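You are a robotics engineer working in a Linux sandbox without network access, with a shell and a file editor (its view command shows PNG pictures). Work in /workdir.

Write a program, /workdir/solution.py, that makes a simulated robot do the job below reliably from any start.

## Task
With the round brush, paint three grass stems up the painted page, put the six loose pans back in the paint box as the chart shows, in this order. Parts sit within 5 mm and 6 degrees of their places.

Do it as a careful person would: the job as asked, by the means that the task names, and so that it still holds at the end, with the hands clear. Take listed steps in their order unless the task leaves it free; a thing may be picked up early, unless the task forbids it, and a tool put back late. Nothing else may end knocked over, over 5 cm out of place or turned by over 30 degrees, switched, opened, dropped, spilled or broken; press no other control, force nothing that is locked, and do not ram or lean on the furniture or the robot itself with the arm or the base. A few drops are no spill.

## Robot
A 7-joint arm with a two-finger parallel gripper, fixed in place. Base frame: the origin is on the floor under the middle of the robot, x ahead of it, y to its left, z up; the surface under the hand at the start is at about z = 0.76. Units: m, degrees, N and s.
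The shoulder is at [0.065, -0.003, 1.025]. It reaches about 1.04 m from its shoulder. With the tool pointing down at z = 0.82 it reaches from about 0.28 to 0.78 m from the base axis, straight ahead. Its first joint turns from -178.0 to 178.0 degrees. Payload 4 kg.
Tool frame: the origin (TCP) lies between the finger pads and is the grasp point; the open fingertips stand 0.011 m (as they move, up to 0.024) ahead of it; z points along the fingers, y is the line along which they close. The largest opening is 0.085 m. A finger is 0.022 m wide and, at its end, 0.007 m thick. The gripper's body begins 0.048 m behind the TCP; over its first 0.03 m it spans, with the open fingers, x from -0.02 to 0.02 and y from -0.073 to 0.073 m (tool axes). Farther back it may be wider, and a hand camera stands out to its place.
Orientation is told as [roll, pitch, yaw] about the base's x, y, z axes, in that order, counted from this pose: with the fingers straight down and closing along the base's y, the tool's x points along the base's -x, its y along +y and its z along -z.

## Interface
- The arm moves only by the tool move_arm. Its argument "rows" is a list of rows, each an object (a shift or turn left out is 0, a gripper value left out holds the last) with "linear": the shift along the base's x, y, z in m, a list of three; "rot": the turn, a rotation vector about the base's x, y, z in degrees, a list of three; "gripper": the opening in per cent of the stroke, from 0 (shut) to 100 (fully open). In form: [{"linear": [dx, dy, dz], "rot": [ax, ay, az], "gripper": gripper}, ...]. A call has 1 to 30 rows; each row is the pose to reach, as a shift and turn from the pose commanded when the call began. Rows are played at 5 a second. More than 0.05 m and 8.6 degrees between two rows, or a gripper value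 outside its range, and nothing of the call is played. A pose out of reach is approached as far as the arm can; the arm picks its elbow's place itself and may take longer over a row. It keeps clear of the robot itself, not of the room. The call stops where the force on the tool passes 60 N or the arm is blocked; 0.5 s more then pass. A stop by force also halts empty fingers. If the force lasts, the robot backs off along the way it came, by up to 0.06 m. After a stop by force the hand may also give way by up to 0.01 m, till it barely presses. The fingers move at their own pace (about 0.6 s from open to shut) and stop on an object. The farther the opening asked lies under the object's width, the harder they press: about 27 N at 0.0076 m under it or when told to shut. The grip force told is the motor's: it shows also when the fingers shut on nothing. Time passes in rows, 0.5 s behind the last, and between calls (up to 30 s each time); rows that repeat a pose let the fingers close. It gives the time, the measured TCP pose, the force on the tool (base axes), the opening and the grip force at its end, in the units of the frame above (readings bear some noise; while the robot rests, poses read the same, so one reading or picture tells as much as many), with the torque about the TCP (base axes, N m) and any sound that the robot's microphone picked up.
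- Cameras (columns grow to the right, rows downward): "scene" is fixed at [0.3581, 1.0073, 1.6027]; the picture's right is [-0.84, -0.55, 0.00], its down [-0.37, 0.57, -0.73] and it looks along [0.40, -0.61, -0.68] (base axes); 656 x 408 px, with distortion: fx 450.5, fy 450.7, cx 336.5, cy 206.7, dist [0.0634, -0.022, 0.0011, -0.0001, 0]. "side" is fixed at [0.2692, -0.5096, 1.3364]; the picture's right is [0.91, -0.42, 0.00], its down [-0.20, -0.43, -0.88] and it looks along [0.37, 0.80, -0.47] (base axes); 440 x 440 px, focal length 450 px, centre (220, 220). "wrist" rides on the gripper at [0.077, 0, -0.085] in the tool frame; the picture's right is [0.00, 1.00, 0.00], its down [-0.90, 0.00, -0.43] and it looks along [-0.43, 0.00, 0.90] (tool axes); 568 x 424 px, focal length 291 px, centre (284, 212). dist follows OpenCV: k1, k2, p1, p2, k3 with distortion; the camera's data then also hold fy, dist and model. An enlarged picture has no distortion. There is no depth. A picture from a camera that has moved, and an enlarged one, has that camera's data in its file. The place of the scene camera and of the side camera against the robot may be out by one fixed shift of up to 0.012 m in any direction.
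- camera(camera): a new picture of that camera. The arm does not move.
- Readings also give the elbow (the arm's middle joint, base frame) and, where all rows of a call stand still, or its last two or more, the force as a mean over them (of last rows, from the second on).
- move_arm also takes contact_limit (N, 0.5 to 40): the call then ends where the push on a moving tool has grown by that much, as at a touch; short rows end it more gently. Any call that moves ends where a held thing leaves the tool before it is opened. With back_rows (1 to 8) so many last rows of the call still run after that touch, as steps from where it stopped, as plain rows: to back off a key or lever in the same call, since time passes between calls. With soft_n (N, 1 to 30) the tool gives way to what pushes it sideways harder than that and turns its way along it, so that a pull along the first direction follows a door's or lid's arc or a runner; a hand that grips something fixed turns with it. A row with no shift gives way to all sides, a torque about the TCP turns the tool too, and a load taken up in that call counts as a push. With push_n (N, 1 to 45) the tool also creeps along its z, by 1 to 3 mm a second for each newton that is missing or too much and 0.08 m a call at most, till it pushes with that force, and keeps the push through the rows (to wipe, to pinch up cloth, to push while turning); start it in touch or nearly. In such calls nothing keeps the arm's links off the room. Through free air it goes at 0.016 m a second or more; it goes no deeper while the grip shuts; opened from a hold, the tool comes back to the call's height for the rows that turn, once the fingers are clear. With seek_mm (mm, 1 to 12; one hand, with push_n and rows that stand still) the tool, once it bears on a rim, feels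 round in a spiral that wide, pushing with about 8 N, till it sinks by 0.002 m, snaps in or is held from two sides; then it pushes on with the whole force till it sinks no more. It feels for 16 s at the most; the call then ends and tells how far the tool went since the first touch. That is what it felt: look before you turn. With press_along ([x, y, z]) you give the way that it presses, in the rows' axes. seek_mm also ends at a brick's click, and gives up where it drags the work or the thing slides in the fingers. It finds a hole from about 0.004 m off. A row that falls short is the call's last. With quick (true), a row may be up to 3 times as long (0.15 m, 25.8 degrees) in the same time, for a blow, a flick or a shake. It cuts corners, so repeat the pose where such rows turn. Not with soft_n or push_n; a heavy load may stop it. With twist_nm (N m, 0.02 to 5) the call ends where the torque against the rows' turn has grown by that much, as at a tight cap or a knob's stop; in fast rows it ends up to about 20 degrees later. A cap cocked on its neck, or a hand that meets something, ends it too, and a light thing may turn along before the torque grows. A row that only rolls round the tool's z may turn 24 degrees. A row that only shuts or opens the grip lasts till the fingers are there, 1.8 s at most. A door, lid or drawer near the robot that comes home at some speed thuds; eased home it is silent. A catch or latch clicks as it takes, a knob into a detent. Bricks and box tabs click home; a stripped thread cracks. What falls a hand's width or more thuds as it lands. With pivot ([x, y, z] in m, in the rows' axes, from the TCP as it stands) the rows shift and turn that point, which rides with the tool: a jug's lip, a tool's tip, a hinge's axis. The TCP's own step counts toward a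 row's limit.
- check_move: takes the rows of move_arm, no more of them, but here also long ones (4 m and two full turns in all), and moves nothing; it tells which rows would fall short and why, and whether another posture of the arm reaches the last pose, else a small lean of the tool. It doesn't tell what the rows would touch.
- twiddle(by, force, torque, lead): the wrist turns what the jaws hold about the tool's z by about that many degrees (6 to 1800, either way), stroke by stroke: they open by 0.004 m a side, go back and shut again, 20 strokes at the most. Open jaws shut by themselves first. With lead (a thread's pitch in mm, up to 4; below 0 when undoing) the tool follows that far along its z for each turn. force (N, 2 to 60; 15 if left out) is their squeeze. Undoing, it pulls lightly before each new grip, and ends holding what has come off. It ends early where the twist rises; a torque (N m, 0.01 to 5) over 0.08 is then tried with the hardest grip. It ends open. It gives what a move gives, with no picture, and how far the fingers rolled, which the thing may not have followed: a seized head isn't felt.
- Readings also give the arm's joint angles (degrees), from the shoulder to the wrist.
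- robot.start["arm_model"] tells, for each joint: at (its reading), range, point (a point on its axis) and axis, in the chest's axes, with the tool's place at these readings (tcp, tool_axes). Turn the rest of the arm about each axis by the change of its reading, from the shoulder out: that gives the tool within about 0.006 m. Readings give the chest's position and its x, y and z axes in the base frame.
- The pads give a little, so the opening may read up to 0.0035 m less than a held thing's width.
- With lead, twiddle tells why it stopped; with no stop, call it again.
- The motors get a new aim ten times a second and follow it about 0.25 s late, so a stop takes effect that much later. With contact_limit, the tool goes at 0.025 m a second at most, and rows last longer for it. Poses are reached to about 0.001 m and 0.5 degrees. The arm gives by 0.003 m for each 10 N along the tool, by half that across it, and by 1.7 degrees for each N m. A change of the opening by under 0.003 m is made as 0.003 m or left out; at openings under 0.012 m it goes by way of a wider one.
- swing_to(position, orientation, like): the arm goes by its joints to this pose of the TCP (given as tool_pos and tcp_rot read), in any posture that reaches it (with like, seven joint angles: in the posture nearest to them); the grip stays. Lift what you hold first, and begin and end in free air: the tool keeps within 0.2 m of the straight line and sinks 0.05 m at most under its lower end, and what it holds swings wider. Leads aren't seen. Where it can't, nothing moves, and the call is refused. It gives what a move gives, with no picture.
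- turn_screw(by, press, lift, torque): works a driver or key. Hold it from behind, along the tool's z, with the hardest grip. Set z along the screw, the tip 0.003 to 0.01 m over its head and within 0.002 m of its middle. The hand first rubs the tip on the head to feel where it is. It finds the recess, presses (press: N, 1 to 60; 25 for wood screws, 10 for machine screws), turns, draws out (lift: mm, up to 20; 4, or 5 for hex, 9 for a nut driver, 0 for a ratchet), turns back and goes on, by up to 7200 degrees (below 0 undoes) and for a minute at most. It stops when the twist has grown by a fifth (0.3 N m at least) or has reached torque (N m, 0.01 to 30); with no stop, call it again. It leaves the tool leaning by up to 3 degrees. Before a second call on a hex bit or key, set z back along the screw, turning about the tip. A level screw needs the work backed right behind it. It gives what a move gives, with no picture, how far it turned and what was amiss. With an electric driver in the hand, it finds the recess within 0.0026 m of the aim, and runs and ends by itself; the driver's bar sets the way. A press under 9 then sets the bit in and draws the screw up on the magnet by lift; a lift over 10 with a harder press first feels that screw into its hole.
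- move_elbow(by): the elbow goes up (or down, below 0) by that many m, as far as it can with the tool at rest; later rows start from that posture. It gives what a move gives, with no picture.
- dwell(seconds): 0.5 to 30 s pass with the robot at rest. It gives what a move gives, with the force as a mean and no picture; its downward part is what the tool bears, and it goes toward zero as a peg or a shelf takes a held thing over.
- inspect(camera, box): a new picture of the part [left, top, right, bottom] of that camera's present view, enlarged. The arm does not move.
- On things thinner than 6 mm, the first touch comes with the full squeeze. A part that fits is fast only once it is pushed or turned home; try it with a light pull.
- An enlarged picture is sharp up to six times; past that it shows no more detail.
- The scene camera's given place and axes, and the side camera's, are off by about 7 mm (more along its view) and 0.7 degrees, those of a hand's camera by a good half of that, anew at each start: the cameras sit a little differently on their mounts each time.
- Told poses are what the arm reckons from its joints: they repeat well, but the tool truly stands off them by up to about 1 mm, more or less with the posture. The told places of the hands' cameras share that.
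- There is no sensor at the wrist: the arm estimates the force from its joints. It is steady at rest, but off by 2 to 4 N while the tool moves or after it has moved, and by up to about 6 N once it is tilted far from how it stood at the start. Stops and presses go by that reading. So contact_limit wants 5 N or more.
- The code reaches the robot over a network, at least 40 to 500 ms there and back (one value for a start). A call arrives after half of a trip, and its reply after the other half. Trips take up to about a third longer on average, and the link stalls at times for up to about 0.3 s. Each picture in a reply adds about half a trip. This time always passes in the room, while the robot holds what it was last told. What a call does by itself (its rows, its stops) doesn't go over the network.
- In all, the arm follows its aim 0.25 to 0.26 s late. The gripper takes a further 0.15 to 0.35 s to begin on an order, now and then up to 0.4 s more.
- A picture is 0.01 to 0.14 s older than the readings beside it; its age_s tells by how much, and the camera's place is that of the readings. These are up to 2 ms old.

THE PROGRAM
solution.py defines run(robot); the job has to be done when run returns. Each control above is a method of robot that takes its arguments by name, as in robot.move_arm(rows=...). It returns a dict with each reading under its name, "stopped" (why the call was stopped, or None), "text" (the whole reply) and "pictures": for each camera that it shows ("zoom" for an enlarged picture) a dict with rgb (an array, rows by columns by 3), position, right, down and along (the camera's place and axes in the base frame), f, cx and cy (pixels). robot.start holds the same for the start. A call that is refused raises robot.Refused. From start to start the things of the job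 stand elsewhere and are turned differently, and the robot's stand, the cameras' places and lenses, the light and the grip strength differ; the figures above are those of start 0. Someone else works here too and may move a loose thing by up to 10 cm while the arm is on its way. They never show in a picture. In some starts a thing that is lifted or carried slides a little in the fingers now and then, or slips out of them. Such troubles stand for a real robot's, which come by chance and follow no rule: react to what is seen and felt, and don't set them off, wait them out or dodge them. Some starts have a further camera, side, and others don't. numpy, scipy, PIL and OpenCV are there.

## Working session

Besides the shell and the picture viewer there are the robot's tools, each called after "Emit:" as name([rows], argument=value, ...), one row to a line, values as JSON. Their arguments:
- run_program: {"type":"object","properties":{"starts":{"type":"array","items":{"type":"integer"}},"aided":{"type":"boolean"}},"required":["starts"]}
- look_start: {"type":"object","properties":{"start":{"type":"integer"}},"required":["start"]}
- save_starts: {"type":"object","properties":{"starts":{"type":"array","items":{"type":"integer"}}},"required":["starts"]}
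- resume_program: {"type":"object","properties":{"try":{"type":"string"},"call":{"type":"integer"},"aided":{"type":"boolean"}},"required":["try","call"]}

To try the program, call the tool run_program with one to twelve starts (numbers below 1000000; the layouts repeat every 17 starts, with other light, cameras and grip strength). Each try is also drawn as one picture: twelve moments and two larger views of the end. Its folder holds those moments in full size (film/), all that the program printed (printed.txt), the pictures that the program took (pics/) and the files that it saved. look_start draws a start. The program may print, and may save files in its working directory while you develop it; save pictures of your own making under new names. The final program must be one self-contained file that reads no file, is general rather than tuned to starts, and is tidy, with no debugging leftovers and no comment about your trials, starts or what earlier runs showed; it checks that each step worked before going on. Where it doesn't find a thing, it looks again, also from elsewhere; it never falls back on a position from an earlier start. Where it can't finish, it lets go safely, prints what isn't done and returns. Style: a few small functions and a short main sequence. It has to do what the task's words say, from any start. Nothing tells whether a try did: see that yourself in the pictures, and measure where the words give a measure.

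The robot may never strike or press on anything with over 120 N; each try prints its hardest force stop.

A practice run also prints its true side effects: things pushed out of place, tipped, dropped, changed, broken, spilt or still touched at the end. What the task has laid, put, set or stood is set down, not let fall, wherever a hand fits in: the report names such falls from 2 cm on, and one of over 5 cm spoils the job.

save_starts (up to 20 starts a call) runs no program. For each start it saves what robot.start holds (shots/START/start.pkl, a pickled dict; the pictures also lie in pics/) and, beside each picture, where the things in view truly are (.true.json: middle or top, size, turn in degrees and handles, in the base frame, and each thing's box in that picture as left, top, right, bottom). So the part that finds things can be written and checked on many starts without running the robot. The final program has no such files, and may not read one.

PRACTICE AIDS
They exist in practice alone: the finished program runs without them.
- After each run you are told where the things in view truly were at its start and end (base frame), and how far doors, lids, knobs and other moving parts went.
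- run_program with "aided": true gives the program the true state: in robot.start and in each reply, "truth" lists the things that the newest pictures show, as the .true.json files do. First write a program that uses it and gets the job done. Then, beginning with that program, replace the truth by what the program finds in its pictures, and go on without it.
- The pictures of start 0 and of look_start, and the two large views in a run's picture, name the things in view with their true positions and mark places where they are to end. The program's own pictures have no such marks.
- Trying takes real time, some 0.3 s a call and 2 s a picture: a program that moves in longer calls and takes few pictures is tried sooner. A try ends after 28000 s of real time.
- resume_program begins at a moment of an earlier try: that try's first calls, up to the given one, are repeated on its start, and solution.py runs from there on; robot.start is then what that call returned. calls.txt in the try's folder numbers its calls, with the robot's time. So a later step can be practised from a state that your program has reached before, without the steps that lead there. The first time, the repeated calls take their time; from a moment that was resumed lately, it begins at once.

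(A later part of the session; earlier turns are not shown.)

```bash
cd /workdir && cat src/b_see.py
```

```text
# ---------------------------------------------------------------- seeing

class View:
    """A white-balanced picture of the wrist camera, with the camera's pose."""

    def __init__(self, picture, mount, gap):
        axes = np.array([picture['right'], picture['down'], picture['along']])
        self.camera = Pose(picture['position'], R=axes.T) @ mount
        self.f, self.centre, self.gap = picture['f'], np.array([picture['cx'], picture['cy']]), gap
        rgb = picture['rgb'].astype(np.float32)
        pale = rgb.min(2)
        self.rgb = rgb / np.maximum(rgb[pale >= np.percentile(pale, 92)].mean(0), 1)
        self.frame = np.array(rgb.shape[1::-1])

    def rays(self, points):
        q = self.camera.inv()(points)
        return q[..., :2] / np.maximum(q[..., 2:], 1e-3)

    def pixels(self, points):
        return self.centre + self.f * self.rays(points)

    def sees(self, points):
        """Which points are in the picture and not behind the fingers."""
        ray, pixel = self.rays(points), self.pixels(points)
        inside = ((pixel > 1) & (pixel < self.frame - 1)).all(-1)
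        between = (abs(ray[..., 0]) < 3.7 * self.gap - 0.04) & (ray[..., 1] < 0.6)
        return inside & ((ray[..., 1] < 0.12) | between)

    def colours(self, points, grain=0):
        """The colours at a two-dimensional array of points, evened out over `grain` metres."""
        pixel = (self.pixels(points) - 0.5).astype(np.float32)
        sigma = 0.4 * grain * self.f / np.linalg.norm(points.mean((0, 1)) - self.camera.p)
        rgb = cv2.GaussianBlur(self.rgb, (0, 0), sigma) if sigma > 0.4 else self.rgb
        return cv2.remap(rgb, pixel, None, cv2.INTER_LINEAR, borderMode=cv2.BORDER_REPLICATE)


def lattice(size, step):
    """Points that cover a rectangle round the origin."""
    counts = np.round(np.broadcast_to(size, 2) / step / 2).astype(int)
    x, y = np.meshgrid(*[np.arange(-n, n + 1) for n in counts], indexing='ij')
    return np.dstack([x, y, 0 * x]) * np.append(np.broadcast_to(step, 2), 0)


def within(points, size):
    return (abs(points[..., :2]) < np.asarray(size) / 2).all(-1)


def ramp(values, low, high):
    return np.clip((values - low) / (high - low), 0, 1)


def paleness(rgb):
    return rgb.min(-1)


def ink(rgb):
    return ramp(rgb.min(-1), 0.7, 0.4)


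def darkness(rgb):
    return ramp(rgb.max(-1), 0.65, 0.35)


def colourfulness(rgb):
    return ramp(np.ptp(rgb, axis=-1), 0.08, 0.25)


def match(view, feature, template, step, around, span, yaws):
    """Slide and turn a template over the plane of `around`; gives its best pose and score."""
    template = template.astype(np.float32)
    grid = lattice((np.array(template.shape) - 1) * step + 2 * np.asarray(span), step)
    best = (around, 0)
    for yaw in yaws:
        frame = around @ level((0, 0, 0), yaw)
        points = frame(grid)
        seen = np.where(view.sees(points), feature(view.colours(points, step)), template.mean() / 2).astype(np.float32)
        contrast = cv2.matchTemplate(seen, template, cv2.TM_CCOEFF) / (template.var() * template.size)
        score = np.minimum(cv2.matchTemplate(seen, template, cv2.TM_CCOEFF_NORMED), 4 * contrast)
        i, j = np.unravel_index(score.argmax(), score.shape)
        if score[i, j] > best[1]:
            best = frame @ Pose(grid[i + len(template) // 2, j + template.shape[1] // 2]), score[i, j]
    return best


def footprint(pose, size):
    return lambda points: within(pose.inv()(points), size)


def spot_box(view, around):
    grid = lattice(BOX + 0.04, 0.004)
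    return match(view, ink, within(grid, BOX), 0.004, level(around, z=PAN_TOPS), 0.4, range(-30, 31, 3))


def spot_rims(view, box, heights=(0,)):
    """The lattice of the pans' white rims, tried at several heights."""
    grid = lattice(PITCH * [ROWS, COLUMNS] + 0.008, 0.001)
    off = abs((grid[..., :2] / PITCH + 0.5) % 1 - 0.5) * PITCH
    rims = np.exp(-(off.min(-1) / 0.0014) ** 2) * within(grid, PITCH * [ROWS, COLUMNS] + 0.001)
    return max((match(view, paleness, rims, 0.001, box.up(dz), 0.02, np.arange(-4, 4.1, 1)) for dz in heights),
               key=lambda found: found[1])


def spot_page(view, around, span, yaws, step):
    """The page to the right of a spiral binding, found by the spiral's even row of loops."""
    def loops(rgb):
        one_pitch = np.ones((int(LOOP_PITCH / step) + 1, 1))
        return ramp(cv2.morphologyEx(rgb.max(-1), cv2.MORPH_BLACKHAT, one_pitch), 0.02, 0.2)

    grid = lattice([PAGE[0] + 0.03, 0.04], step)
    spiral = within(grid, SPIRAL) * (1 - np.cos(2 * np.pi * grid[..., 0] / LOOP_PITCH)) / 2
    beside = Pose([0, (PAGE[1] + SPIRAL[1]) / 2 - 0.003, 0])
    pose, score = match(view, loops, spiral, step, around @ beside, span, yaws)
    return pose @ beside.inv(), score


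def spot_jar(view, around, span):
    """The murky, brownish disc of the water."""
    def murk(rgb):
        return darkness(rgb) * ramp(np.ptp(rgb, axis=-1), 0.14, 0.09) * ramp(rgb[..., 1] - rgb[..., 2], -0.02, 0.01)

    disc = np.linalg.norm(lattice(3 * JAR_RADIUS, 0.003), axis=-1) < JAR_RADIUS
    return match(view, murk, disc, 0.003, level(around, z=WATER), span, [0])


def spot_brush(view, around, span, yaws, step):
    """The brush's middle, with x towards its tip."""
    grid = lattice([BRUSH_LENGTH + 0.02, 0.026], step)
    thickness = np.interp(BRUSH_LENGTH / 2 - grid[..., 0], *BRUSH_SHAPE, left=-1, right=-1)
    template = ramp(thickness / 2 - abs(grid[..., 1]), -step / 2, step / 2)
    return match(view, darkness, template, step, around, span, yaws)


def fit_pan(view, pose, free=LEVEL):
    """Fit the inner edge of a pan's white rim. Gives the pose of its top and the share of edge that fits."""
    normals = np.repeat([[1, 0, 0], [-1, 0, 0], [0, 1, 0], [0, -1, 0]], 14, axis=0)
    along = np.tile(np.linspace(-0.8, 0.8, 14), 4)[:, None] * abs(normals[:, [1, 0, 2]])
    outline = (normals + along) * np.append(HOLLOW / 2, 0)
    free = np.eye(7)[free]

    def misses(x):
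        """How far the edge points lie off the outline, in mm, with x = shift, turn and the rim's blur."""
        inward = (pose @ Pose(x[:3] / 1000, x[3:6])).inv()
        eye, hits = inward(view.camera.p), inward(edge)
        hits = eye + (hits - eye) * (eye[2] / (eye[2] - hits[:, 2:]))
        return 1000 * ((hits - outline) * normals).sum(1) + x[6]

    for width in 0.004, 0.002, 0.001:
        scans = pose(outline[:, None] + normals[:, None] * np.arange(-width, width, 0.00005)[:, None])
        palest = np.maximum.accumulate(paleness(view.colours(scans)), axis=1)
        slope = gaussian_filter1d(palest, 4, axis=1, order=1, mode='nearest')
        edge = scans[np.arange(len(scans)), slope.argmax(1)]
        weight = ramp(slope.max(1), 0.001, 0.005)
        x = least_squares(lambda x: np.append(weight * misses(x @ free), 0.02 * x), np.zeros(len(free)),
                          loss='cauchy', f_scale=width * 150).x @ free
        fits = weight * (abs(misses(x)) < 0.2 + 400 * np.linalg.norm(pose.p - view.camera.p) / view.f)
        pose = pose @ Pose(x[:3] / 1000, x[3:6])
    return pose, np.sort(fits.reshape(4, -1).mean(1))[:2].mean()


def best_fit(view, starts, free):
    """Fit a pan from several starting poses, and once more from the best result."""
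    best = max((fit_pan(view, start, free) for start in starts), key=lambda found: found[1])
    return max(best, fit_pan(view, best[0], free), key=lambda found: found[1])


def fit_lying(view, guess):
    """Fit a pan that may lie higher or lower than guessed, or aslant."""
    ray = view.camera.inv()(guess.p)
    starts = [Pose(cast(view.camera, ray, guess.p[2] + dz), R=guess.R) @ Pose(rpy=(0, pitch, 0))
              for dz, pitch in ((0, 0), (0.007, 0), (-0.007, 0), (0, 22), (0, -22))]
    return best_fit(view, starts, LYING)


def fit_cell(view, place):
    """Fit the pan of a cell, even if it has been pushed aside or tipped."""
    plain = best_fit(view, [place @ Pose([0.001, y, 0]) for y in (0, 0.004, -0.004)], LEVEL)
    astray = (fit_lying(view, place @ Pose([0, y, 0])) for y in (0, 0.006, -0.006, 0.012, -0.012))
    return plain if plain[1] > 0.6 else max(astray, key=lambda found: found[1])


def paint_colour(view, pose):
    """The colour in a pan's hollow, leaving out what glares."""
    rgb = view.colours(pose(lattice(HOLLOW - 0.003, 0.001))).reshape(-1, 3)
    return np.median(rgb[paleness(rgb) <= np.percentile(paleness(rgb), 40)], axis=0)


def cell_pose(box, cell):
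    return box @ Pose([((ROWS - 1) / 2 - cell[0]) * PITCH[0], ((COLUMNS - 1) / 2 - cell[1]) * PITCH[1], 0])


def pans_in(view, box):
    """The fitted poses of the pans that stand in the box's cells and show clearly."""
    pans = {}
    for cell in np.ndindex(ROWS, COLUMNS):
        place = cell_pose(box, cell)
        if view.sees(place(lattice(PAN[:2], PAN[:2] / 2))).all():
            pan, share = fit_pan(view, place)
            if share > 0.6:
                pans[cell] = pan
    return pans


def calibrate(views, box):
    """The camera's offset from its told place, and the box's pose: every view has to show the pans on one grid."""
    sights = []
    for view in views:
        rims = spot_rims(view, box, np.arange(-0.015, 0.016, 0.003))[0]
        sights += [(view.camera, view.camera.inv()(pan.p), cell) for cell, pan in pans_in(view, rims).items()]
    if len(sights) < 20:
        raise Trouble('the pans in the box do not show clearly')

    def poses(x):
        return Pose(x[:3] / 1000, x[3:6]), box @ level([x[6] / 1000, x[7] / 1000, 0], x[8])

    def errors(x):
        mount, grid = poses(x)
        off = [cell_pose(grid, cell).inv()(cast(camera @ mount, ray, PAN_TOPS)) for camera, ray, cell in sights]
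        return np.append(np.array(off) * [2000, 1000, 0], x[3:6] * [2, 2, 30])  # a roll looks like a turn of the box

    best = least_squares(errors, np.zeros(9), loss='soft_l1')
    log('mount', best.x.round(2), len(sights), best.fun[:-3].reshape(-1, 3).std(0) / [2, 1, 1])
    return poses(best.x)


def cast(camera, ray, z):
    """Where a ray of the camera meets the level plane at z."""
    way = camera.R @ ray
    return camera.p + way * (z - camera.p[2]) / way[2]


def loose_pans(view, plane, span, region):
    """The pans whose tops lie in a region of a plane, as (pose, colour)."""
    points = plane(lattice(2 * np.asarray(span), 0.001))
    blobs = (colourfulness(view.colours(points)) > 0.35) & view.sees(points) & region(points)
    blobs = cv2.morphologyEx(blobs.astype(np.uint8), cv2.MORPH_OPEN, np.ones((3, 3)))
    pans = []
    for contour in cv2.findContours(blobs, cv2.RETR_EXTERNAL, cv2.CHAIN_APPROX_NONE)[0]:
        (j, i), size, angle = cv2.minAreaRect(contour)
        if np.allclose(sorted(size), HOLLOW * 1000, atol=7):
            yaw = (-angle if size[0] > size[1] else 90 - angle)
            pan, share = fit_pan(view, level(points[round(i), round(j)], (yaw + 40) % 180 - 40))
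            if share > 0.5:
                pans.append((pan, paint_colour(view, pan)))
    return pans


def pans_like(view, near, span, colour):
    """The pans of about one colour round a place, however they lie, as (pose, colour)."""
    tint = (colour - colour.mean()) / np.linalg.norm(colour - colour.mean())

    def likeness(rgb):
        return ramp(rgb @ tint / (np.sqrt(3) * rgb.std(-1) + 0.03), 0.5, 0.9) * ramp(paleness(rgb), 0.75, 0.55)

    hollow, rest = within(lattice(PAN[:2] + 0.002, 0.001), HOLLOW), deepcopy(view)
    for _ in range(10):
        guess, score = match(rest, likeness, hollow, 0.001, level(near, z=BOX_RIM), span, range(-42, 138, 6))
        if score < 0.45:
            return
        pan, share = fit_lying(view, guess)
        if share > 0.6:
            yield pan, paint_colour(view, pan)
        pixels = view.pixels(guess(lattice(HOLLOW - 0.004, HOLLOW / 2 - 0.002)))
        cv2.fillConvexPoly(rest.rgb, cv2.convexHull(pixels.reshape(-1, 2).astype(np.int32)), 0)


def read_chart(view, colours, filled):
    """Find the grid on the wall that repeats the colours of the filled cells; gives all its colours and a score."""
    wall = Pose([1.15, view.camera.p[1] + 0.2, 0.95], [0, -90, 0])
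    known = colours[filled] - colours[filled].mean(0)
    best = (None, 0)
    for width in np.geomspace(0.055, 0.115, 25):
        for height in width / np.geomspace(2.2, 2.9, 10):
            points = wall(lattice([0.7, 1.4], np.array([height, width]) / 6))[::-1, ::-1]
            rgb = view.colours(points, height / 4)
            grids = np.lib.stride_tricks.sliding_window_view(rgb, (6 * ROWS - 5, 6 * COLUMNS - 5), (0, 1))
            grids = np.moveaxis(grids[..., ::6, ::6], 2, -1)
            seen = grids[:, :, filled] - grids[:, :, filled].mean(2, keepdims=True)
            spread = np.sqrt(((seen ** 2).sum((2, 3)) + 0.01) * (known ** 2).sum())
            score = np.einsum('ijkl,kl->ij', seen, known) / spread
            at = np.unravel_index(score.argmax(), score.shape)
            if score[at] > best[1]:
                best = grids[at], score[at]
    return best


def colour_gap(a, b):
    """How unlike two colours are, mostly by hue."""
    a, b = [cv2.cvtColor(np.clip(np.float32([[c]]), 0, 1), cv2.COLOR_RGB2Lab)[0, 0] for c in (a, b)]
    hue = np.angle(complex(*a[1:]) / complex(*b[1:]), deg=True) if b[1:].any() else 180
    return np.linalg.norm([hue, 0.5 * (a[0] - b[0]), 0.3 * (np.hypot(*a[1:]) - np.hypot(*b[1:]))])


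def read_cells(views, box):
    """The colour in each cell of the box, and which cells are filled: the others show the plain grey floor."""
    colours, unlike_floor = np.zeros((ROWS, COLUMNS, 3)), np.zeros((ROWS, COLUMNS))
    for cell in np.ndindex(ROWS, COLUMNS):
        place = cell_pose(box, cell)
        clear = [view for view in views if view.sees(place(lattice(HOLLOW, HOLLOW / 2))).all()]
        if not clear:
            raise Trouble('a part of the box is out of sight')
        colours[cell] = min((paint_colour(view, place) for view in clear), key=min)
        middle = min(np.median(view.colours(place(lattice(HOLLOW / 2, 0.001)))) for view in clear)
        unlike_floor[cell] = np.ptp(colours[cell]) + abs(middle - 0.57) + max(0, 0.3 - colours[cell].mean())
    log('floor', np.sort(unlike_floor, axis=None)[:9].round(2), [divmod(int(k), 4) for k in np.argsort(unlike_floor, axis=None)[:9]])
    return colours, unlike_floor > np.sort(unlike_floor, axis=None)[LOOSE - 1]


def brush_swivel(view, tool):
    """How far the held brush has turned between the fingers, from where its tip shows against a blank ground."""
    angles = np.arange(-25, 25.1, 0.25)
    tips = np.array([(tool @ held_tip(angle)).p for angle in angles])
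    across = np.arange(-0.002, 0.0021, 0.0005)[:, None] * tool.R[:, 1]
    blank = ramp(paleness(view.colours(tips[:, None] + across)).min(1), 0.45, 0.65)
    end = np.cumsum(blank - 0.5).argmin()
    log('swivel', angles[end], blank[max(0, end - 24):end].mean(), blank[end:end + 24].mean())
    if not 24 < end < len(angles) - 24 or blank[end:end + 24].mean() - blank[end - 24:end].mean() < 0.6:
        raise Trouble('the tip of the brush is not where it should be')
    return angles[end]


def painted_share(before, after, line):
    """The share of a stem's length along which the page has changed."""
    points = line(lattice([STEM - 0.01, 0.03], 0.001))
    old, new = (view.colours(points, 0.002)[..., 0] for view in (before, after))
    change = abs(new / np.median(new / old) - old)
    return (cv2.dilate(change, np.ones((3, 7))) > 0.06).mean(0).max()
```

```bash
cd /workdir && cat src/c_hand.py
```

```text
# ---------------------------------------------------------------- moving

class Hand:
    """The robot's tool, moved in straight lines from its measured pose."""

    def __init__(self, robot):
        self.robot, self.state, self.mount = robot, robot.start, Pose()

    @property
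    def pose(self):
        return tool_pose(self.state['tool_pos'], self.state['tcp_rot'])

    @property
    def gap(self):
        return self.state['finger_gap']

    def call(self, control, **arguments):
        try:
            self.state = {**self.state, **control(**arguments)}
        except self.robot.Refused as refusal:
            raise Trouble(refusal) from None

    def play(self, rows, **options):
        self.call(self.robot.move_arm, rows=rows, **options)
        return self.state['stopped']

    def move(self, goal, step=0.04, **options):
        """Go to the goal with `step` metres a row. Gives the reason if the move was stopped."""
        while True:
            shift = goal.p - self.pose.p
            turn = Rotation.from_matrix(goal.R @ self.pose.R.T).as_rotvec(degrees=True)
            count = int(max(np.linalg.norm(shift) / step, np.linalg.norm(turn) / 8)) + 1
            parts = np.arange(1, min(count, 30) + 1) / count
            stopped = self.play([{'linear': list(k * shift), 'rot': list(k * turn)} for k in parts], **options)
            stuck = np.linalg.norm(goal.p - self.pose.p) > np.linalg.norm(shift) * (1 - parts[-1] / 2) + 0.01
            if stopped or stuck or count <= 30:
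                return stopped

    def go(self, goal, step=0.04, enough=0.005):
        stopped = self.move(goal, step)
        if stopped or np.linalg.norm(goal.p - self.pose.p) > enough:
            raise Trouble(stopped or 'a place is out of reach')

    def settle(self, goal):
        """Go to the goal and take out what is left of the error."""
        self.go(goal, 0.015)
        for _ in range(4):
            if np.linalg.norm((goal.p - self.pose.p)[:2]) > 0.0004:
                self.go(goal)

    def feel_down(self, z, step=0.0005):
        """Sink gently to the height z. Tells whether the tool touched something on the way."""
        return bool(self.move(self.pose.up(z - self.pose.p[2]), step, contact_limit=5))

    def rise(self, z):
        if self.pose.p[2] < z - 0.002:
            self.move(self.pose.up(z - self.pose.p[2]), 0.02)

    def swing(self, goal, wrist):
        """Go by the joints, to the elbow-up posture whose last three joints are nearest to `wrist`."""
        rpy = Rotation.from_matrix((goal @ Pose(rpy=(0, 180, 0))).R).as_euler('xyz', degrees=True)
        bearing = np.degrees(np.arctan2(goal.p[1], goal.p[0]))
        with suppress(Trouble):
            self.call(self.robot.swing_to, position=list(goal.p), orientation=list(rpy),
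                      like=[bearing, 45, 0, 70, *wrist])
        self.go(goal, enough=0.05)

    def grip(self, gap):
        self.play([{'gripper': min(100, gap / 0.00085)}] * 3)

    def leave(self):
        """Set down whatever is still held, and lift the hand clear."""
        if 0.005 < self.gap < 0.05 and self.state['grip_force'] > 5:
            self.feel_down(TABLE + 0.02, 0.002)
            self.grip(self.gap + 0.015)
        self.rise(0.95)

    def look(self, around=None, size=0):
        """A picture of the wrist camera; with a pose and a size, enlarged on that rectangle."""
        if around is None:
            self.call(self.robot.camera, camera='wrist')
            return View(self.state['pictures']['wrist'], self.mount, self.gap)
        start = self.robot.start
        whole = View(start['pictures']['wrist'], self.mount, 0)
        whole.camera = self.pose @ tool_pose(start['tool_pos'], start['tcp_rot']).inv() @ whole.camera
        pixels = whole.pixels(around(lattice(size, np.asarray(size) / 2))).reshape(-1, 2)
        extent = whole.frame * np.clip((np.ptp(pixels, axis=0) / whole.frame).max(), 1 / 6, 1)
        corner = np.clip((pixels.min(0) + pixels.max(0) - extent) / 2, 0, whole.frame - extent)
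        self.call(self.robot.inspect, camera='wrist', box=[int(x) for x in (*corner, *(corner + extent))])
        return View(self.state['pictures']['zoom'], self.mount, self.gap)

    def view_from(self, target, distance, tilt=20, yaw=180):
        """Move so that the target lies in the middle of what the fingers leave free of the picture."""
        turned = tool_pose(target, (0, tilt, yaw))
        self.go(turned @ Pose(-CAMERA - distance * np.array([-0.2, 0, 0.98])), enough=np.inf)
```

```bash
cd /workdir && cat src/d_job.py
```

```text
# ---------------------------------------------------------------- finding the things

class Desk:
    """Where the things stand, and which colour belongs in which empty cell."""

    def __init__(self, hand):
        hand.rise(1.0)
        hand.grip(0.085)
        hand.swing(tool_pose([0.66, 0.22, 1.14], (0, 25, 180)), (0, 70, -20))
        self.survey = [hand.look()]
        self.box = self.search(hand, 'paint box', 0.6, lambda view: spot_box(view, (0.7, 0.2)))
        self.study_box(hand)
        self.page = self.search(hand, 'painted page', 0.5, lambda view: spot_page(
            view, level((0.7, 0.3, PAPER)), 0.35, range(-24, 25, 2), 0.002))
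        self.jar = self.search(hand, 'water jar', 0.6, lambda view: spot_jar(view, (0.75, 0.2), 0.45))
        self.study_jar(hand)
        self.study_chart(hand)
        self.study_page(hand)

    def search(self, hand, name, enough, spot):
        """Spot a thing in the pictures from high up, taking more from other places where needed."""
        places = [(0.72, 0.2), (0.6, 0.4), (0.6, 0.0), (0.78, 0.0), (0.72, 0.42)]
        for k, place in enumerate(places):
            if k == len(self.survey):
                hand.view_from([*place, TABLE], 0.48)
                self.survey.append(hand.look())
            pose, score = spot(self.survey[k])
            log(name, k, pose.p, pose.yaw, score)
            if score > enough:
                return pose
        raise Trouble(f'the {name} was not found')

    def study_box(self, hand):
        views = []
        for tilt, yaw in (5, 180), (30, 180), (22, 240):
            hand.view_from(self.box.p, 0.29, tilt, self.box.yaw + yaw)
            views.append(hand.look(self.box, BOX))
        hand.mount, self.box = calibrate(views, self.box)
        for view in views + self.survey:
            view.camera = view.camera @ hand.mount
        self.colours, self.filled = read_cells(views + self.survey, self.box)
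        self.untouched = np.logical_and.accumulate(self.filled[::-1])[::-1]  # no loose pan will push these
        greenness = np.where(self.filled, self.colours @ [-2, 1, -1], -1)
        self.green = cell_pose(self.box, np.unravel_index(greenness.argmax(), greenness.shape))
        log('box', self.box.p, self.box.yaw, 'green', self.green.p)

    def check_box(self, hand):
        """Measure the box anew, in case it has been pushed. Gives the filled cells whose pans may be astray."""
        hand.view_from(self.box.p, 0.32, 10, self.box.yaw + 180)
        view = hand.look()
        box, score = spot_box(view, self.box.p)
        box = spot_rims(view, box)[0]
        log('check box', self.box.inv()(box.p) * 1000, box.yaw - self.box.yaw, score)
        if score > 0.6 and (np.linalg.norm(box.p - self.box.p) > 0.004 or abs(box.yaw - self.box.yaw) > 2):
            self.box = box
        pans = pans_in(hand.look(self.box, BOX), self.box)
        shifts = [pan.p - cell_pose(self.box, cell).p for cell, pan in pans.items() if self.untouched[cell]]
        log('shift', len(shifts), np.median(shifts, axis=0) * 1000)
        if len(shifts) > 7:
            self.box.p += np.median(shifts, axis=0)
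        fine = [cell for cell, pan in pans.items() if self.seats(cell, pan, 0.0045, 6)]
        return [cell for cell in np.ndindex(ROWS, COLUMNS) if self.filled[cell] and cell not in fine]

    def seats(self, cell, pan, metres, degrees):
        """Whether a pan sits in a cell, to within that much."""
        off = cell_pose(self.box, cell).inv() @ pan
        return on_floor(pan) and np.linalg.norm(off.p) < metres and max(abs(off.yaw), off.tilt) < degrees

    def study_jar(self, hand):
        hand.view_from(self.jar.p, 0.40, 35)
        jar, score = spot_jar(hand.look(), self.jar.p, 0.05)
        log('jar', jar.p, score)
        if score > 0.6:
            self.jar = jar

    def study_chart(self, hand):
        for bearing in 20, 35, 5, -15:
            hand.move(Pose(rpy=(0, 0, bearing)) @ tool_pose([0.83, 0, 1.26], (0, 60, 180)))
            self.chart, score = read_chart(hand.look(), self.colours, self.filled)
            log('chart', score)
            if score > 0.85:
                return
        raise Trouble('the chart was not found')

    def study_page(self, hand):
        for tilt in 30, 35, 20:
            hand.view_from(self.page([0, PAGE[1] / 2, 0]), 0.33, tilt, self.page.yaw + 265)
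            page, score = spot_page(hand.look(), self.page, 0.08, np.arange(-3, 3.1, 0.5), 0.001)
            log('page', page.p, page.yaw, score)
            shift, self.page = np.linalg.norm(page.p - self.page.p), page
            if score > 0.5 and shift < 0.03:
                return
        raise Trouble('the painted page does not show clearly')

    def ground(self, point):
        """The height of what lies under a point."""
        if footprint(self.box, BOX)(point):
            return PAN_TOPS
        return PAPER if footprint(self.page, PAGE + 0.03)(point) else TABLE


# ---------------------------------------------------------------- painting

def facing_out(towards, reach, z, tilt):
    """A pose of the tool that lies in the arm's own plane."""
    bearing = np.degrees(np.arctan2(towards[1], towards[0] - SHOULDER[0]))
    return level(SHOULDER, bearing, 0) @ tool_pose([reach, 0, z], (0, tilt, 180))


def bend_wrist(hand, desk, *tilts):
    """Over the box, go through poses from which the wrist can bend either way."""
    hand.rise(0.92)
    for tilt in tilts:
        hand.go(facing_out(desk.box.p, 0.58 + 0.002 * tilt, 0.975, tilt), enough=0.05)


def find_brush(hand, desk, places):
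    """Look for the brush round the given places, and then further off."""
    for shift, distance in ((0, 0, 0), 0.33), ((-0.06, -0.06, 0), 0.45), ((0.06, 0, 0), 0.45):
        for near in places:
            hand.view_from(near + shift, distance, 15, 195)
            view = hand.look()
            brush, score = spot_brush(view, level(near, z=PAPER + BRUSH_RADIUS), 0.18, range(0, 180, 4), 0.002)
            log('brush', brush.p, brush.yaw, score)
            if score > 0.7:
                ground = max(desk.ground(point) for point in brush([[-0.03, 0, 0], [0, 0, 0], [0.03, 0, 0]]))
                brush.p = cast(view.camera, view.camera.inv()(brush.p), ground + BRUSH_RADIUS)
                view = hand.look(brush, [0.24, 0.08])
                found = [spot_brush(view, brush, 0.03, np.arange(-3, 3.1, 0.5) + way, 0.0007) for way in (0, 180)]
                log('  ', [(b.p, b.yaw, s) for b, s in found])
                return max(found, key=lambda pair: pair[1])[0]
    raise Trouble('the round brush was not found')


def holds_brush(hand):
    return 0.006 < hand.gap < 0.015


class Brush:
    """The round brush: taken by its belly, held upright and moved by its tip."""

    def __init__(self, hand, desk):
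        self.hand, self.desk, self.swivel = hand, desk, 0
        self.places, self.rest, self.blank = [desk.page([-PAGE[0] / 2, 0, 0])], None, {}

    def take(self):
        hand = self.hand
        brush = find_brush(hand, self.desk, self.places)
        self.places.insert(0, brush.p)
        hand.swing(brush @ Pose([-0.09, 0, 0.14]) @ BRUSH_GRIP, (-20, 65, (brush.yaw - 20) % 360 - 180))
        hand.go(brush @ Pose([-0.01, 0, 0.06]) @ BRUSH_GRIP, enough=0.03)
        brush, score = spot_brush(hand.look(), brush, 0.02, np.arange(-4, 4.1, 0.5), 0.0007)
        log('brush again', brush.p, brush.yaw, score)
        if score < 0.7:
            raise Trouble('the brush is no longer where it was')
        self.rest, self.swivel = self.rest or brush, 0
        hand.grip(0.03)
        hand.go((brush @ BRUSH_GRIP).up(0.015))
        hand.feel_down((brush @ BRUSH_GRIP).p[2], 0.002)
        hand.grip(0)
        hand.rise(0.92)
        if not holds_brush(hand):
            raise Trouble('the brush could not be picked up')
        bend_wrist(hand, self.desk, 20, 73)

    def go(self, tip, facing=15, step=0.04):
        self.hand.go(Pose(tip, (0, 93, facing + 180)) @ held_tip(self.swivel).inv(), step)

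    def check(self):
        """See how the brush sits in the fingers, over the bare table between the box and the jar."""
        hand = self.hand
        self.go([*(self.desk.jar.p + self.desk.green.p)[:2] / 2, OVER_JARS])
        self.swivel = brush_swivel(hand.look(hand.pose @ held_tip(0) @ Pose(rpy=(0, 90, 0)), [0.08, 0.02]), hand.pose)
        if abs(self.swivel) > 15:
            raise Trouble('the brush has turned in the fingers')

    def touch(self, point, facing=15):
        """Set the tip down on a point; gives the height at which it met something."""
        self.go(point + [0, 0, 0.045], facing)
        self.go(point + [0, 0, 0.016], facing, 0.01)
        if not self.hand.feel_down(self.hand.pose.p[2] - 0.03):
            raise Trouble('the brush met nothing')
        log('touch', (self.hand.pose @ held_tip(self.swivel)).p[2] - point[2])
        return (self.hand.pose @ held_tip(self.swivel)).p[2]

    def rinse(self):
        """Swish the brush in the jar."""
        x, y, _ = self.desk.jar.p
        self.go([*self.desk.green.p[:2], OVER_JARS])
        self.check()
        self.go([x, y, OVER_JARS])
        self.go([x, y, WATER - 0.014], step=0.015)
        self.hand.play([{'linear': [0, 0.008 * np.sin(k * np.pi / 4), 0]} for k in range(1, 17)])
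        self.go([x, y, OVER_JARS], step=0.02)
        self.check()

    def load(self):
        """Let the wet brush soak up green. It stands still there, so that the pans stay in place."""
        x, y, _ = self.desk.green.p
        self.rinse()
        self.go([x, y, OVER_JARS])
        self.touch(np.array([x, y, PAINT]))
        self.hand.call(self.hand.robot.dwell, seconds=12)
        self.hand.rise(self.hand.pose.p[2] + 0.05)

    def stroke(self, lane):
        """Draw a stem up the page; gives the share of it that shows afterwards."""
        line = self.desk.page @ Pose([STEM_FOOT + (STEM - PAGE[0]) / 2, lane, 0])
        foot, head, watch = line([[-STEM / 2, 0, 0], [STEM / 2, 0, 0], [-0.08 - STEM / 2, -0.13, 0.05]])
        self.go(watch, 70)
        blank = self.blank.setdefault(lane, self.hand.look(line, [STEM + 0.02, 0.04]))
        press = [0, 0, self.touch(foot, 75) - PAPER - 0.0014]
        self.go(foot + press, 75)
        self.go(head + press, 75, 0.006)
        self.hand.rise(self.hand.pose.p[2] + 0.04)
        self.go(watch, 70)
        return painted_share(blank, self.hand.look(line, [STEM + 0.02, 0.04]), line)

    def put_back(self):
        """Lay the brush where it lay at first; if it has left the fingers, note where."""
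        hand = self.hand
        held, here = holds_brush(hand), hand.pose
        bend_wrist(hand, self.desk, *([73, 20] if here.R[2, 2] > -0.7 else [20]))
        if held:
            lying = self.rest @ Pose([BRUSH_LENGTH / 2, 0, 0]) @ held_tip(self.swivel).inv()
            hand.go(lying @ Pose([0.07, 0, -0.12]), enough=0.05)
            hand.go(lying.up(0.03))
            hand.feel_down(lying.p[2], 0.001)
            hand.grip(0.03)
            hand.rise(0.92)
        else:
            self.places.insert(0, level(here.p, z=PAPER).p)
        hand.grip(0.085)


def paint_stems(hand, desk):
    """Paint a stem in each lane, going over faint ones again. Gives what is left undone."""
    brush, lanes, last = Brush(hand, desk), list(LANES), ''
    for _ in range(9):
        try:
            if not holds_brush(hand):
                brush.take()
            if not lanes:
                brush.rinse()
                brush.put_back()
                return []
            brush.load()
            if brush.stroke(lanes[0]) > 0.8:
                lanes.pop(0)
        except Trouble as trouble:
            log('TROUBLE', trouble)
            last = f' ({trouble})'
            with suppress(Trouble):
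                brush.put_back()
    if holds_brush(hand):
        brush.put_back()
    return [f'{len(lanes)} stems are not painted{last}' if lanes else f'the brush may not be back{last}']


# ---------------------------------------------------------------- putting the pans back

def pans_on_table(hand, desk, near, distance):
    hand.view_from(near, distance, 0)
    in_box = footprint(desk.box, BOX + 0.01)
    return loose_pans(hand.look(), level(near, z=TABLE + PAN[2]), [0.2, 0.4], lambda points: ~in_box(points))


def pans_near(hand, desk, near, colour):
    near = level(near, z=PAN_TOPS)
    hand.view_from(near.p, 0.23, 10, desk.box.yaw + 180)
    return pans_like(hand.look(near, [0.18, 0.18]), near.p, 0.075, colour)


def sort_pans(hand, desk):
    """Which loose pan belongs in which empty cell, as {cell: (pose, colour)}."""
    cells, pans = [tuple(cell) for cell in np.argwhere(~desk.filled)], []
    for offset in (-0.21, 0), (-0.26, 0.18), (-0.26, -0.18), (-0.12, -0.2), (-0.12, 0.2):
        pans += [new for new in pans_on_table(hand, desk, desk.box([*offset, 0]), 0.38)
                 if all(np.linalg.norm(new[0].p - pan.p) > 0.02 for pan, _ in pans)]
        if len(pans) >= len(cells):
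            break
    gaps = np.array([[colour_gap(desk.chart[cell], colour) for _, colour in pans] for cell in cells])
    log(gaps.round())
    return {cells[i]: pans[j] for i, j in zip(*linear_sum_assignment(gaps))}


def on_floor(pan):
    """Whether a pan stands on the floor of the box."""
    return abs(pan.p[2] - PAN_TOPS) < 0.004 and pan.tilt < 9


def holds_pan(hand):
    return abs(hand.gap - PAN[1]) < 0.003


def clear_of(tool, floors):
    """The tool's pose, moved up or down till its two fingertips just clear their floors."""
    tips = tool([FINGER_CORNER + [0, side * PAN[1] / 2, 0] for side in (1, -1)])
    return tool.up((np.asarray(floors) + 0.0012 - tips[:, 2]).max())


def free_place(view, desk, cell):
    """The middle of the room that the pans round a cell leave."""
    off = {}
    for side, step in ('far', (-1, 0)), ('near', (1, 0)), ('left', (0, -1)), ('right', (0, 1)):
        other = np.add(cell, step)
        if other.tolist() in np.argwhere(desk.filled).tolist():
            place = cell_pose(desk.box, other)
            pan, share = fit_cell(view, place)
            log('    ', side, (place.inv()(pan.p)[:2] * 1000).round(1), round(pan.yaw, 1), round(share, 2))
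            if share > 0.6 and not on_floor(pan):
                raise Trouble('a pan beside a cell is tipped')
            if share > 0.5:
                off[side] = place.inv()(pan.p)[0 if step[0] else 1]
    if not off:
        raise Trouble('the box is no longer where it was')
    left, right = off.get('left', 0.0015), off.get('right', -0.0015)
    if left < right - 0.0016:
        raise Trouble('the pans beside a cell leave too little room')
    return cell_pose(desk.box, cell) @ Pose([off.get('near', off.get('far', 0) - 0.001), (left + right) / 2, 0])


def unwind(hand, desk):
    """Go back to the plain posture if the wrist has flipped over or the elbow has wandered aside."""
    joints = hand.state['joint angles']
    if max(abs(joints[2]), abs(joints[4])) > 60 or joints[5] < 0:
        log('unwind', joints)
        hand.rise(1.0)
        hand.swing(facing_out(desk.box.p, 0.58, 1.0, 0), (0, 70, -20))


def reach_into(hand, hollow, gap=0.03):
    """Put the fingertips into a hollow and spread them. Gives the tool's pose in the hollow's frame."""
    dip = max(0, np.degrees(np.arcsin(-hollow.R[2, 0])))
    tool = hollow @ tool_pose([-0.009 + dip / 6000, 0, -0.003], (0, 22 + dip, 180)) @ Pose(-NARROW_CORNER)
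    hand.grip(NARROW)
    hand.go(tool.up(0.01), 0.02)
    hand.feel_down(tool.p[2], 0.001)
    hand.grip(gap)
    return hollow.inv() @ hand.pose


def draw_out(hand):
    hand.grip(NARROW)
    hand.rise(hand.pose.p[2] + 0.03)


def release(hand, tool):
    """Let go of a pan in its cell, with the tool no lower than this and without catching the pans beside it."""
    held_up = hand.pose.p[2] - tool.p[2]
    if held_up > 0.001:
        hand.move(hand.pose.up(held_up))
    hand.grip(PAN[1] + 0.003)
    log('release', held_up * 1000, (hand.pose.p[2] - tool.p[2]) * 1000)
    hand.move(hand.pose.up(0.003))
    hand.grip(WIDE)
    hand.rise(hand.pose.p[2] + 0.02)


def hover(hand, pan):
    """A close picture of a pan's place, from where the fingers can go straight down on it."""
    pan = level(pan.p, pan.yaw)
    hand.go((pan @ PAN_GRIP).up(0.04))
    hand.grip(WIDE)
    return hand.look(pan, [0.05, 0.075])


def wall_side(cell):
    """On which side of a cell the box's wall is: 1 left, -1 right, else 0."""
    return {0: 1, COLUMNS - 1: -1}.get(cell[1], 0)


def nudge(hand, desk, cell, pan):
    """Shift a pan to the middle of its cell. By the box's wall, narrow fingers pull it by its near rim."""
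    log('nudge')
    place, inward = cell_pose(desk.box, cell), -0.0015 * wall_side(cell)
    hollow = level(pan.p, pan.yaw, PAN_TOPS) if on_floor(pan) else pan
    if inward and on_floor(pan) and place.inv()(pan.p)[0] > 0.001:
        grip = Pose([-0.002, inward, 0]) @ reach_into(hand, hollow @ Pose([0, inward, 0]), NARROW)
    else:
        grip = reach_into(hand, hollow)
    hand.move(place @ grip, 0.001, contact_limit=8)
    draw_out(hand)


def straighten(hand, desk, cells):
    """Set right the pans of these cells where they have been pushed aside or tipped."""
    for cell in cells:
        for _ in range(3):
            place = cell_pose(desk.box, cell)
            pan, share = fit_cell(hover(hand, place), place)
            log('astray', *cell, (place.inv()(pan.p) * 1000).round(1), pan.yaw - place.yaw, pan.tilt, share)
            if share < 0.6 or desk.seats(cell, pan, 0.004, 5):
                break
            nudge(hand, desk, cell, pan)


class Pan:
    """A loose pan on its way to its cell. `pose` is where its top is thought to be."""

    def __init__(self, hand, desk, cell, loose):
        self.hand, self.desk, self.cell = hand, desk, cell
        self.pose, self.colour = loose[cell]
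        self.others = [colour for other, (_, colour) in loose.items() if other != cell]
        self.spot = self.last_seen = self.pose
        self.wall, self.grip, self.dropped, self.nudges = wall_side(cell), None, False, 0

    def is_it(self, pose, colour):
        """Whether a pan that is seen is this one, and not a like one that stands in its own cell."""
        taken = (footprint(cell_pose(self.desk.box, cell), PITCH) for cell in np.argwhere(self.desk.filled))
        if on_floor(pose) and any(covers(pose.p) for covers in taken):
            return False
        return colour_gap(self.colour, colour) < min([SAME_COLOUR] + [colour_gap(c, colour) for c in self.others])

    def sightings(self):
        """Look round the pan's last places, then over the table, then over the box."""
        hand, desk = self.hand, self.desk
        yield from pans_near(hand, desk, self.pose.p, self.colour)
        yield from pans_on_table(hand, desk, self.spot.p, 0.30)
        yield from pans_near(hand, desk, self.last_seen.p, self.colour)
        for y in 0.12, -0.12:
            yield from pans_on_table(hand, desk, desk.box([-0.25, y, 0]), 0.38)
        for x, y in (-0.13, 0.05), (-0.13, -0.05), (0.04, 0.05), (0.04, -0.05):
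            yield from pans_near(hand, desk, desk.box([x, y, 0]), self.colour)

    def shows_at(self, guess):
        """Hover over a place and measure how the pan lies there, if it does."""
        view = hover(self.hand, guess)
        pose, share = (fit_lying if self.dropped or self.hemmed_in(guess) else fit_pan)(view, guess)
        log('pan', pose.p, pose.yaw, pose.tilt, share, colour_gap(self.colour, paint_colour(view, pose)))
        if share < 0.6 or not self.is_it(pose, paint_colour(view, pose)):
            return False
        self.pose = self.last_seen = pose
        return True

    def find(self):
        likely = (pose for pose, colour in self.sightings() if self.is_it(pose, colour))
        return self.shows_at(self.pose) or any(map(self.shows_at, likely))

    def hemmed_in(self, pose):
        """Whether the box leaves no room for the fingers at the ends of a pan there."""
        return footprint(self.desk.box, BOX + 0.006)(pose(lattice([0.024, 0.072], 0.012))).any()

    def make_room(self):
        """Push back the pans at the sides of the empty cells of this column."""
        log('make room')
        for row in np.flatnonzero(~self.desk.filled[:, self.cell[1]]):
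            hollow = cell_pose(self.desk.box, (row, self.cell[1])) @ Pose([0.004, -0.0025 * self.wall, -0.002])
            reach_into(self.hand, hollow, 0.028 if self.wall else 0.033)
            draw_out(self.hand)

    def lift_out(self):
        """Take the pan from inside its hollow, where nothing is in the way, and set it on the table."""
        hand = self.hand
        while self.hemmed_in(self.spot):
            self.spot = Pose([-0.02, 0, 0]) @ self.spot
        grip = reach_into(hand, self.pose)
        hand.rise(hand.pose.p[2] + max(0.015, BOX_RIM + 0.028 - self.pose.p[2]))
        hand.go(level(self.spot.p, self.spot.yaw, BOX_RIM + 0.028) @ grip, 0.03)
        hand.go((self.spot @ grip).up(0.01), 0.02)
        hand.feel_down((self.spot @ grip).p[2], 0.001)
        draw_out(hand)
        self.pose, self.dropped = self.spot, False

    def take(self):
        """Grip the pan by the top of its ends and lift it."""
        hand, self.spot = self.hand, level(self.pose.p, self.pose.yaw, TABLE + PAN[2])
        hand.go((self.spot @ PAN_GRIP).up(0.008), 0.02)
        hand.feel_down((self.spot @ PAN_GRIP).p[2], 0.002)
        log('take', ((self.spot @ PAN_GRIP).inv() @ hand.pose).p * 1000)
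        hand.grip(PAN[1] - 0.008)
        self.grip = self.spot.inv() @ hand.pose
        hand.rise(hand.pose.p[2] + BOX_RIM + 0.017 - self.spot.p[2])
        if not holds_pan(hand):
            raise Trouble('a pan could not be picked up')

    def see_grip(self):
        """See how the held pan sits in the fingers now."""
        hand = self.hand
        guess = hand.pose @ self.grip.inv()
        pose, share = fit_pan(hand.look(guess, [0.045, 0.06]), guess, HELD)
        log('held', ((off := PAN_GRIP @ hand.pose.inv() @ pose).p * 1000).round(2), Rotation.from_matrix(off.R).as_euler('xyz', degrees=True).round(1), share)
        if share < 0.5 or not holds_pan(hand):
            raise Trouble('a pan slipped in the fingers')
        self.pose, self.grip = pose, pose.inv() @ hand.pose

    def seat(self):
        """Dip the held pan's far edge into its cell, push the column together with it, then lower it."""
        hand, place = self.hand, cell_pose(self.desk.box, self.cell)
        hand.go(place @ Pose([-0.065, 0, 0.023]) @ self.grip, 0.03)
        place = free_place(hand.look(place, [0.085, 0.145]), self.desk, self.cell)
        floors = [BOX_RIM if self.wall == side else PAN_TOPS for side in (-1, 1)]
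        dip = np.clip(190 * (REACH - np.linalg.norm((place.p - SHOULDER)[:2])), 0, 12)
        turn = Pose(rpy=(7 * self.wall, dip, 0))
        near_edge = turn([-PAN[0] / 2, -self.wall * PAN[1] / 2, 0])[2]

        def tool(x, y, height):
            """The tool's pose that holds the pan's near bottom edge that high over the tops of the others."""
            return place @ Pose([x, y, height - near_edge]) @ turn @ Pose([0, 0, PAN[2]]) @ self.grip

        for x, y in np.array([(1.6, 0), (2.2, 0), (2.2, -0.9), (2.2, 0.9), (2.7, -1.6), (2.7, 1.6)]) / 1000:
            hand.go(tool(-0.0025, y, 0.012))
            self.see_grip()
            hand.settle(tool(-0.0025, y, 0.0075))
            hand.feel_down(tool(-0.0025, y, 0.0012).p[2])
            log('dip', bool(hand.state['stopped']), (hand.pose.p - tool(-0.0025, y, 0.0012).p) * 1000)
            if hand.pose.p[2] < tool(0, y, 0.0035).p[2]:
                hand.move(tool(x, y, 0.0012), 0.001)
                low = clear_of(tool(x, y, 0), floors)
                wanted = low @ self.grip.inv()
                hand.move(low, 0.0005, contact_limit=6)
                self.see_grip()
                miss = wanted.inv() @ self.pose
                log('in', (hand.pose.p - low.p) * 1000, miss.p * 1000, miss.tilt)
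                if miss.p[2] < 0.0022 and miss.tilt < 4:
                    release(hand, low)
                    self.pose = place
                    return
            hand.rise(hand.pose.p[2] + 0.01)
        raise Trouble('a pan does not go into its cell')

    def let_go(self):
        """Set the pan back on the table if it is still held; else note where it left the hand."""
        hand = self.hand
        hand.rise(hand.pose.p[2] + 0.02)
        if holds_pan(hand) and not hand.move((self.spot @ PAN_GRIP).up(0.035), 0.03):
            hand.feel_down((self.spot @ PAN_GRIP).p[2], 0.001)
            hand.grip(WIDE)
            self.pose = self.spot
        else:
            hand.grip(NARROW)
            self.pose, self.dropped = level(hand.pose(FINGER_CORNER), hand.pose.yaw, BOX_RIM), True
        hand.rise(0.84)

    def put_back(self):
        """Bring the pan into its cell from wherever it lies, until it is seen to sit there."""
        hand, desk, cell = self.hand, self.desk, self.cell
        log('cell', *cell)
        desk.filled[cell] = False
        for _ in range(10):
            try:
                unwind(hand, desk)
                if not self.find():
                    return
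                log('off', ((off := cell_pose(desk.box, cell).inv() @ self.pose).p * 1000).round(1), off.yaw, off.tilt)
                if desk.seats(cell, self.pose, 0.0028 if self.nudges < 2 else 0.0042, 4.5):
                    desk.filled[cell] = True
                    return
                if desk.seats(cell, self.pose, 0.008, 12):
                    nudge(hand, desk, cell, self.pose)
                    self.pose, self.nudges = cell_pose(desk.box, cell), self.nudges + 1
                elif self.dropped or self.hemmed_in(self.pose):
                    self.lift_out()
                else:
                    self.take()
                    self.seat()
            except Trouble:
                log('TROUBLE', __import__('sys').exc_info()[1])
                with suppress(Trouble):
                    self.let_go()
                    astray = desk.check_box(hand)
                    if not self.dropped:
                        straighten(hand, desk, astray)
                        self.make_room()


def put_pans_back(hand, desk):
    """Fill the near gaps first, each from its far end, then go over all once more. Gives what is left undone."""
    bend_wrist(hand, desk, 20)
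    loose = sort_pans(hand, desk)
    cells = sorted(loose, key=lambda cell: (-desk.filled[:cell[0], cell[1]].sum(), cell[1], cell[0]))
    pans = [Pan(hand, desk, cell, loose) for cell in cells]
    for pan in pans:
        pan.put_back()
    with suppress(Trouble):
        straighten(hand, desk, desk.check_box(hand))
    for pan in pans:
        pan.put_back()
    return [f'the pan of row {row + 1}, column {column + 1} is not in' for row, column in np.argwhere(~desk.filled)]


def run(robot):
    hand, undone = Hand(robot), []
    try:
        desk = Desk(hand)
        undone += paint_stems(hand, desk)
        undone += put_pans_back(hand, desk)
    except Trouble as trouble:
        undone.append(f'the job was broken off ({trouble})')
    hand.leave()
    print('Not done: ' + '; '.join(undone) if undone else 'Done.')
```

```bash
cd /workdir && cat src/z_dev.py build.sh final.sh brief.sh; echo ------; cat dev_pans.py; echo -----; cat dev_rel.py; echo ----; cat t40.py; ls runs | tail -30
```

```text
np.set_printoptions(precision=4, suppress=True, linewidth=200)
def log(*a):
    with open('log.txt', 'a') as f:
        print(*[round(float(x), 3) if isinstance(x, (float, np.floating)) else x for x in a], file=f)

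_play = Hand.play
def play(self, rows, **o):
    r = _play(self, rows, **o)
    L = self.state
    log('  ~', L['t'], L['tool_pos'], L['tcp_rot'], 'F', L['force'], 'gap', L['finger_gap'], 'q', [round(q) for q in L['joint angles']], (r or '')[:60].replace('the force on the tool changed', 'TOUCH'), 'SHORT' if 'reach' in L['text'] else '', L.get('sound') or '')
    return r
Hand.play = play

_look = Hand.look
def look(self, *a, **k):
    p = self.pose.p
    v = _look(self, *a, **k)
    log('  ~ look', self.state['t'], ((self.pose.p - p) * 1000).round(1))
    return v
Hand.look = look

_share = painted_share
def painted_share(*a):
    s = _share(*a)
    log('stem', s)
    return s
#!/bin/bash
cd /workdir
cat src/a_head.py src/b_see.py src/c_hand.py src/d_job.py src/z_dev.py "$@" > solution.py
python -c "import solution"
#!/bin/bash
cd /workdir
cat src/a_head.py src/b_see.py src/c_hand.py src/d_job.py | grep -v '^ *log(' > solution.py
python -c "import solution"; python -m pyflakes solution.py 2>/dev/null; awk 'length>120{print FILENAME": "FNR": "length}' solution.py; wc -l solution.py
#!/bin/bash
# compact view of the pan phase
for d in "$@"; do echo == $d; python - $d <<'P'
import sys,re
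L=[l.rstrip() for l in open(sys.argv[1]+'/log.txt') if '~' not in l[:4]]
def nums(s): return [float(v) for v in re.findall(r'-?\d+\.?\d*(?:e-?\d+)?', s)]
out=''; prev=''
for l in L:
    x=nums(l)
    if l.startswith('box ['): out+=l[:40]
    elif l.startswith('stem'): out+=f' stem{x[0]}'
    elif l.startswith('cell'): out+='\n'+l[5:]+':'
    elif l.startswith('off') and l!=prev: out+=f' ({x[0]},{x[1]},{x[2]} y{x[3]:.0f} t{x[4]:.0f})' if abs(x[0])<30 else ' T'
    elif re.match(r' +(far|near|left|right)',l): w=l.split()[0]; out+=f' {w[0]}{x[0] if w in("far","near") else x[1]}'+('?' if x[3]<=.5 else '')
    elif l.startswith('dip'): out+=' d'+(f'!{x[2]:.1f}' if x[2]>2.3 else '')
    elif l.startswith('in '): out+=f'[{x[5]:.1f}/{x[6]:.0f}]'
    elif l.startswith('TROUBLE'): out+=' TROUBLE:'+l[8:48]
    elif l.startswith('check box'): out+=f' box({x[0]:.0f},{x[1]:.0f})'
    elif re.match('shift|astray',l): out+=' {'+l+'}'
    elif l.startswith('release'): out+=f' R{x[0]:.1f}>{x[1]:.1f}'
    elif re.match('nudge|make|unwind|DROP',l): out+=' '+l.split()[0].upper()
    prev=l
print(out)
P
done
------

def paint_stems(hand, desk):
    return []
-----

def run(robot):
    hand = Hand(robot)
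    def shot(name):
        r = robot.camera(camera='wrist')
        r = robot.inspect(camera='wrist', box=[164, 190, 404, 370])
        cv2.imwrite(name + '.png', r['pictures']['zoom']['rgb'][:, :, ::-1])
        s = hand.state
        tips = hand.pose([FINGER_CORNER + [0, side * hand.gap / 2, 0] for side in (1, -1)])
        print(name, s['tool_pos'], s['tcp_rot'], s['force'], s['finger_gap'], 'tips over pan tops', ((tips[:, 2] - PAN_TOPS) * 1000).round(1), s['joint angles'])
    shot('a0')
    hand.grip(PAN[1] + 0.003)
    shot('a1')
    for k in range(2, 6):
        hand.move(hand.pose.up(0.003), 0.02)
        shot(f'a{k}')
----
# offsets of the pans in every picture of a run
from off import *
import sys, os, solution
def nums_of(run): return sorted(int(os.path.basename(f).split('_')[0]) for f in glob.glob(f'runs/{run}/pics/*_[zw]*.json'))[1:]
def calib(run):
    fs=nums_of(run)
    box=spot_box(View(pic(run,fs[0]),Pose(),0.085),(0.7,0.2))[0]
    z=sorted(int(os.path.basename(f).split('_')[0]) for f in glob.glob(f'runs/{run}/pics/*_zoom.json'))
    return calibrate([View(pic(run,n),Pose(),0.085) for n in z[:3]],box)
if __name__=='__main__':
  run=sys.argv[1]; mount,box=calib(run)
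  cells=[tuple(map(int,c)) for c in sys.argv[2:]]
  for n in nums_of(run):
    v=View(pic(run,n),mount,0.056); o=''
    if v.camera.p[2]>1.1 or v.camera.R[2,2]>-0.85: continue
    for c in cells:
        pl=cell_pose(box,c)
        if v.sees(pl(lattice(PAN[:2],PAN[:2]/2))).all():
            p,s=best_fit(v,[pl@Pose([0.001,y,0]) for y in (0,0.004,-0.004)],LEVEL)
            if s>0.5: d=pl.inv()(p.p)*1000; o+=f' {c[0]}{c[1]}:({d[0]:.1f},{d[1]:.1f})'
    if o: print(n,round(v.camera.p[2],2),o)
029_start53
029_start72
030_start11
030_start72
031_start14
031_start5
032_start100
032_start101
032_start102
032_start103
032_start104
032_start105
032_start106
032_start107
033_start103
034_start108
034_start109
034_start110
034_start111
034_start112
035_start100
035_start104
035_start109
036_start113
036_start114
036_start115
036_start116
036_start117
036_start118
037_start113
```

```bash
cd /workdir && sed -n 190,275p runs/036_start113/calls.txt | cut -c1-200
```

```text
190 451.1 s move_arm
191 452.4 s move_arm
192 455.8 s move_arm
193 456.2 s inspect
194 458.2 s move_arm
195 458.6 s inspect
196 460.0 s move_arm
197 461.1 s move_arm
198 464.7 s move_arm
199 466.6 s move_arm
200 468.6 s move_arm
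201 469.0 s inspect
202 471.3 s move_arm
203 472.7 s move_arm
204 474.0 s move_arm
205 475.9 s move_arm
206 476.3 s inspect
207 478.1 s move_arm
208 478.5 s inspect
209 483.8 s move_arm
210 485.2 s move_arm
211 485.6 s inspect
212 487.8 s move_arm
213 489.0 s move_arm
214 491.9 s move_arm
215 493.6 s move_arm
216 496.0 s move_arm
217 497.8 s move_arm
218 499.1 s move_arm
219 500.1 s move_arm
220 502.2 s move_arm
221 502.6 s inspect
222 506.4 s move_arm
223 507.8 s move_arm
224 508.2 s inspect
225 509.7 s move_arm
226 511.4 s move_arm
227 514.1 s move_arm
228 515.4 s move_arm
229 518.7 s move_arm
230 519.1 s inspect
231 521.1 s move_arm
232 521.5 s inspect
233 522.7 s move_arm
234 523.7 s move_arm
235 524.8 s move_arm
236 525.9 s move_arm
237 526.9 s move_arm
238 530.4 s move_arm
239 532.0 s move_arm
240 534.9 s move_arm
241 535.2 s inspect
242 537.3 s move_arm
243 538.5 s move_arm
244 539.8 s move_arm
245 541.4 s move_arm
246 541.8 s inspect
247 545.9 s move_arm
248 547.4 s move_arm
249 547.8 s inspect
250 549.2 s move_arm
251 550.8 s move_arm
252 553.2 s move_arm
253 554.4 s move_arm
254 558.1 s move_arm
255 558.4 s inspect
256 560.3 s move_arm
257 560.7 s inspect
258 561.9 s move_arm
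259 565.4 s move_arm
260 567.0 s move_arm
261 569.9 s move_arm
262 570.2 s inspect
263 571.5 s move_arm
264 572.8 s move_arm
265 573.2 s inspect
266 574.5 s move_arm
267 578.1 s move_arm
268 580.2 s move_arm
269 583.0 s move_arm
270 583.4 s inspect
271 585.2 s move_arm
272 586.6 s move_arm
273 588.0 s move_arm
274 589.9 s move_arm
275 590.3 s inspect
```

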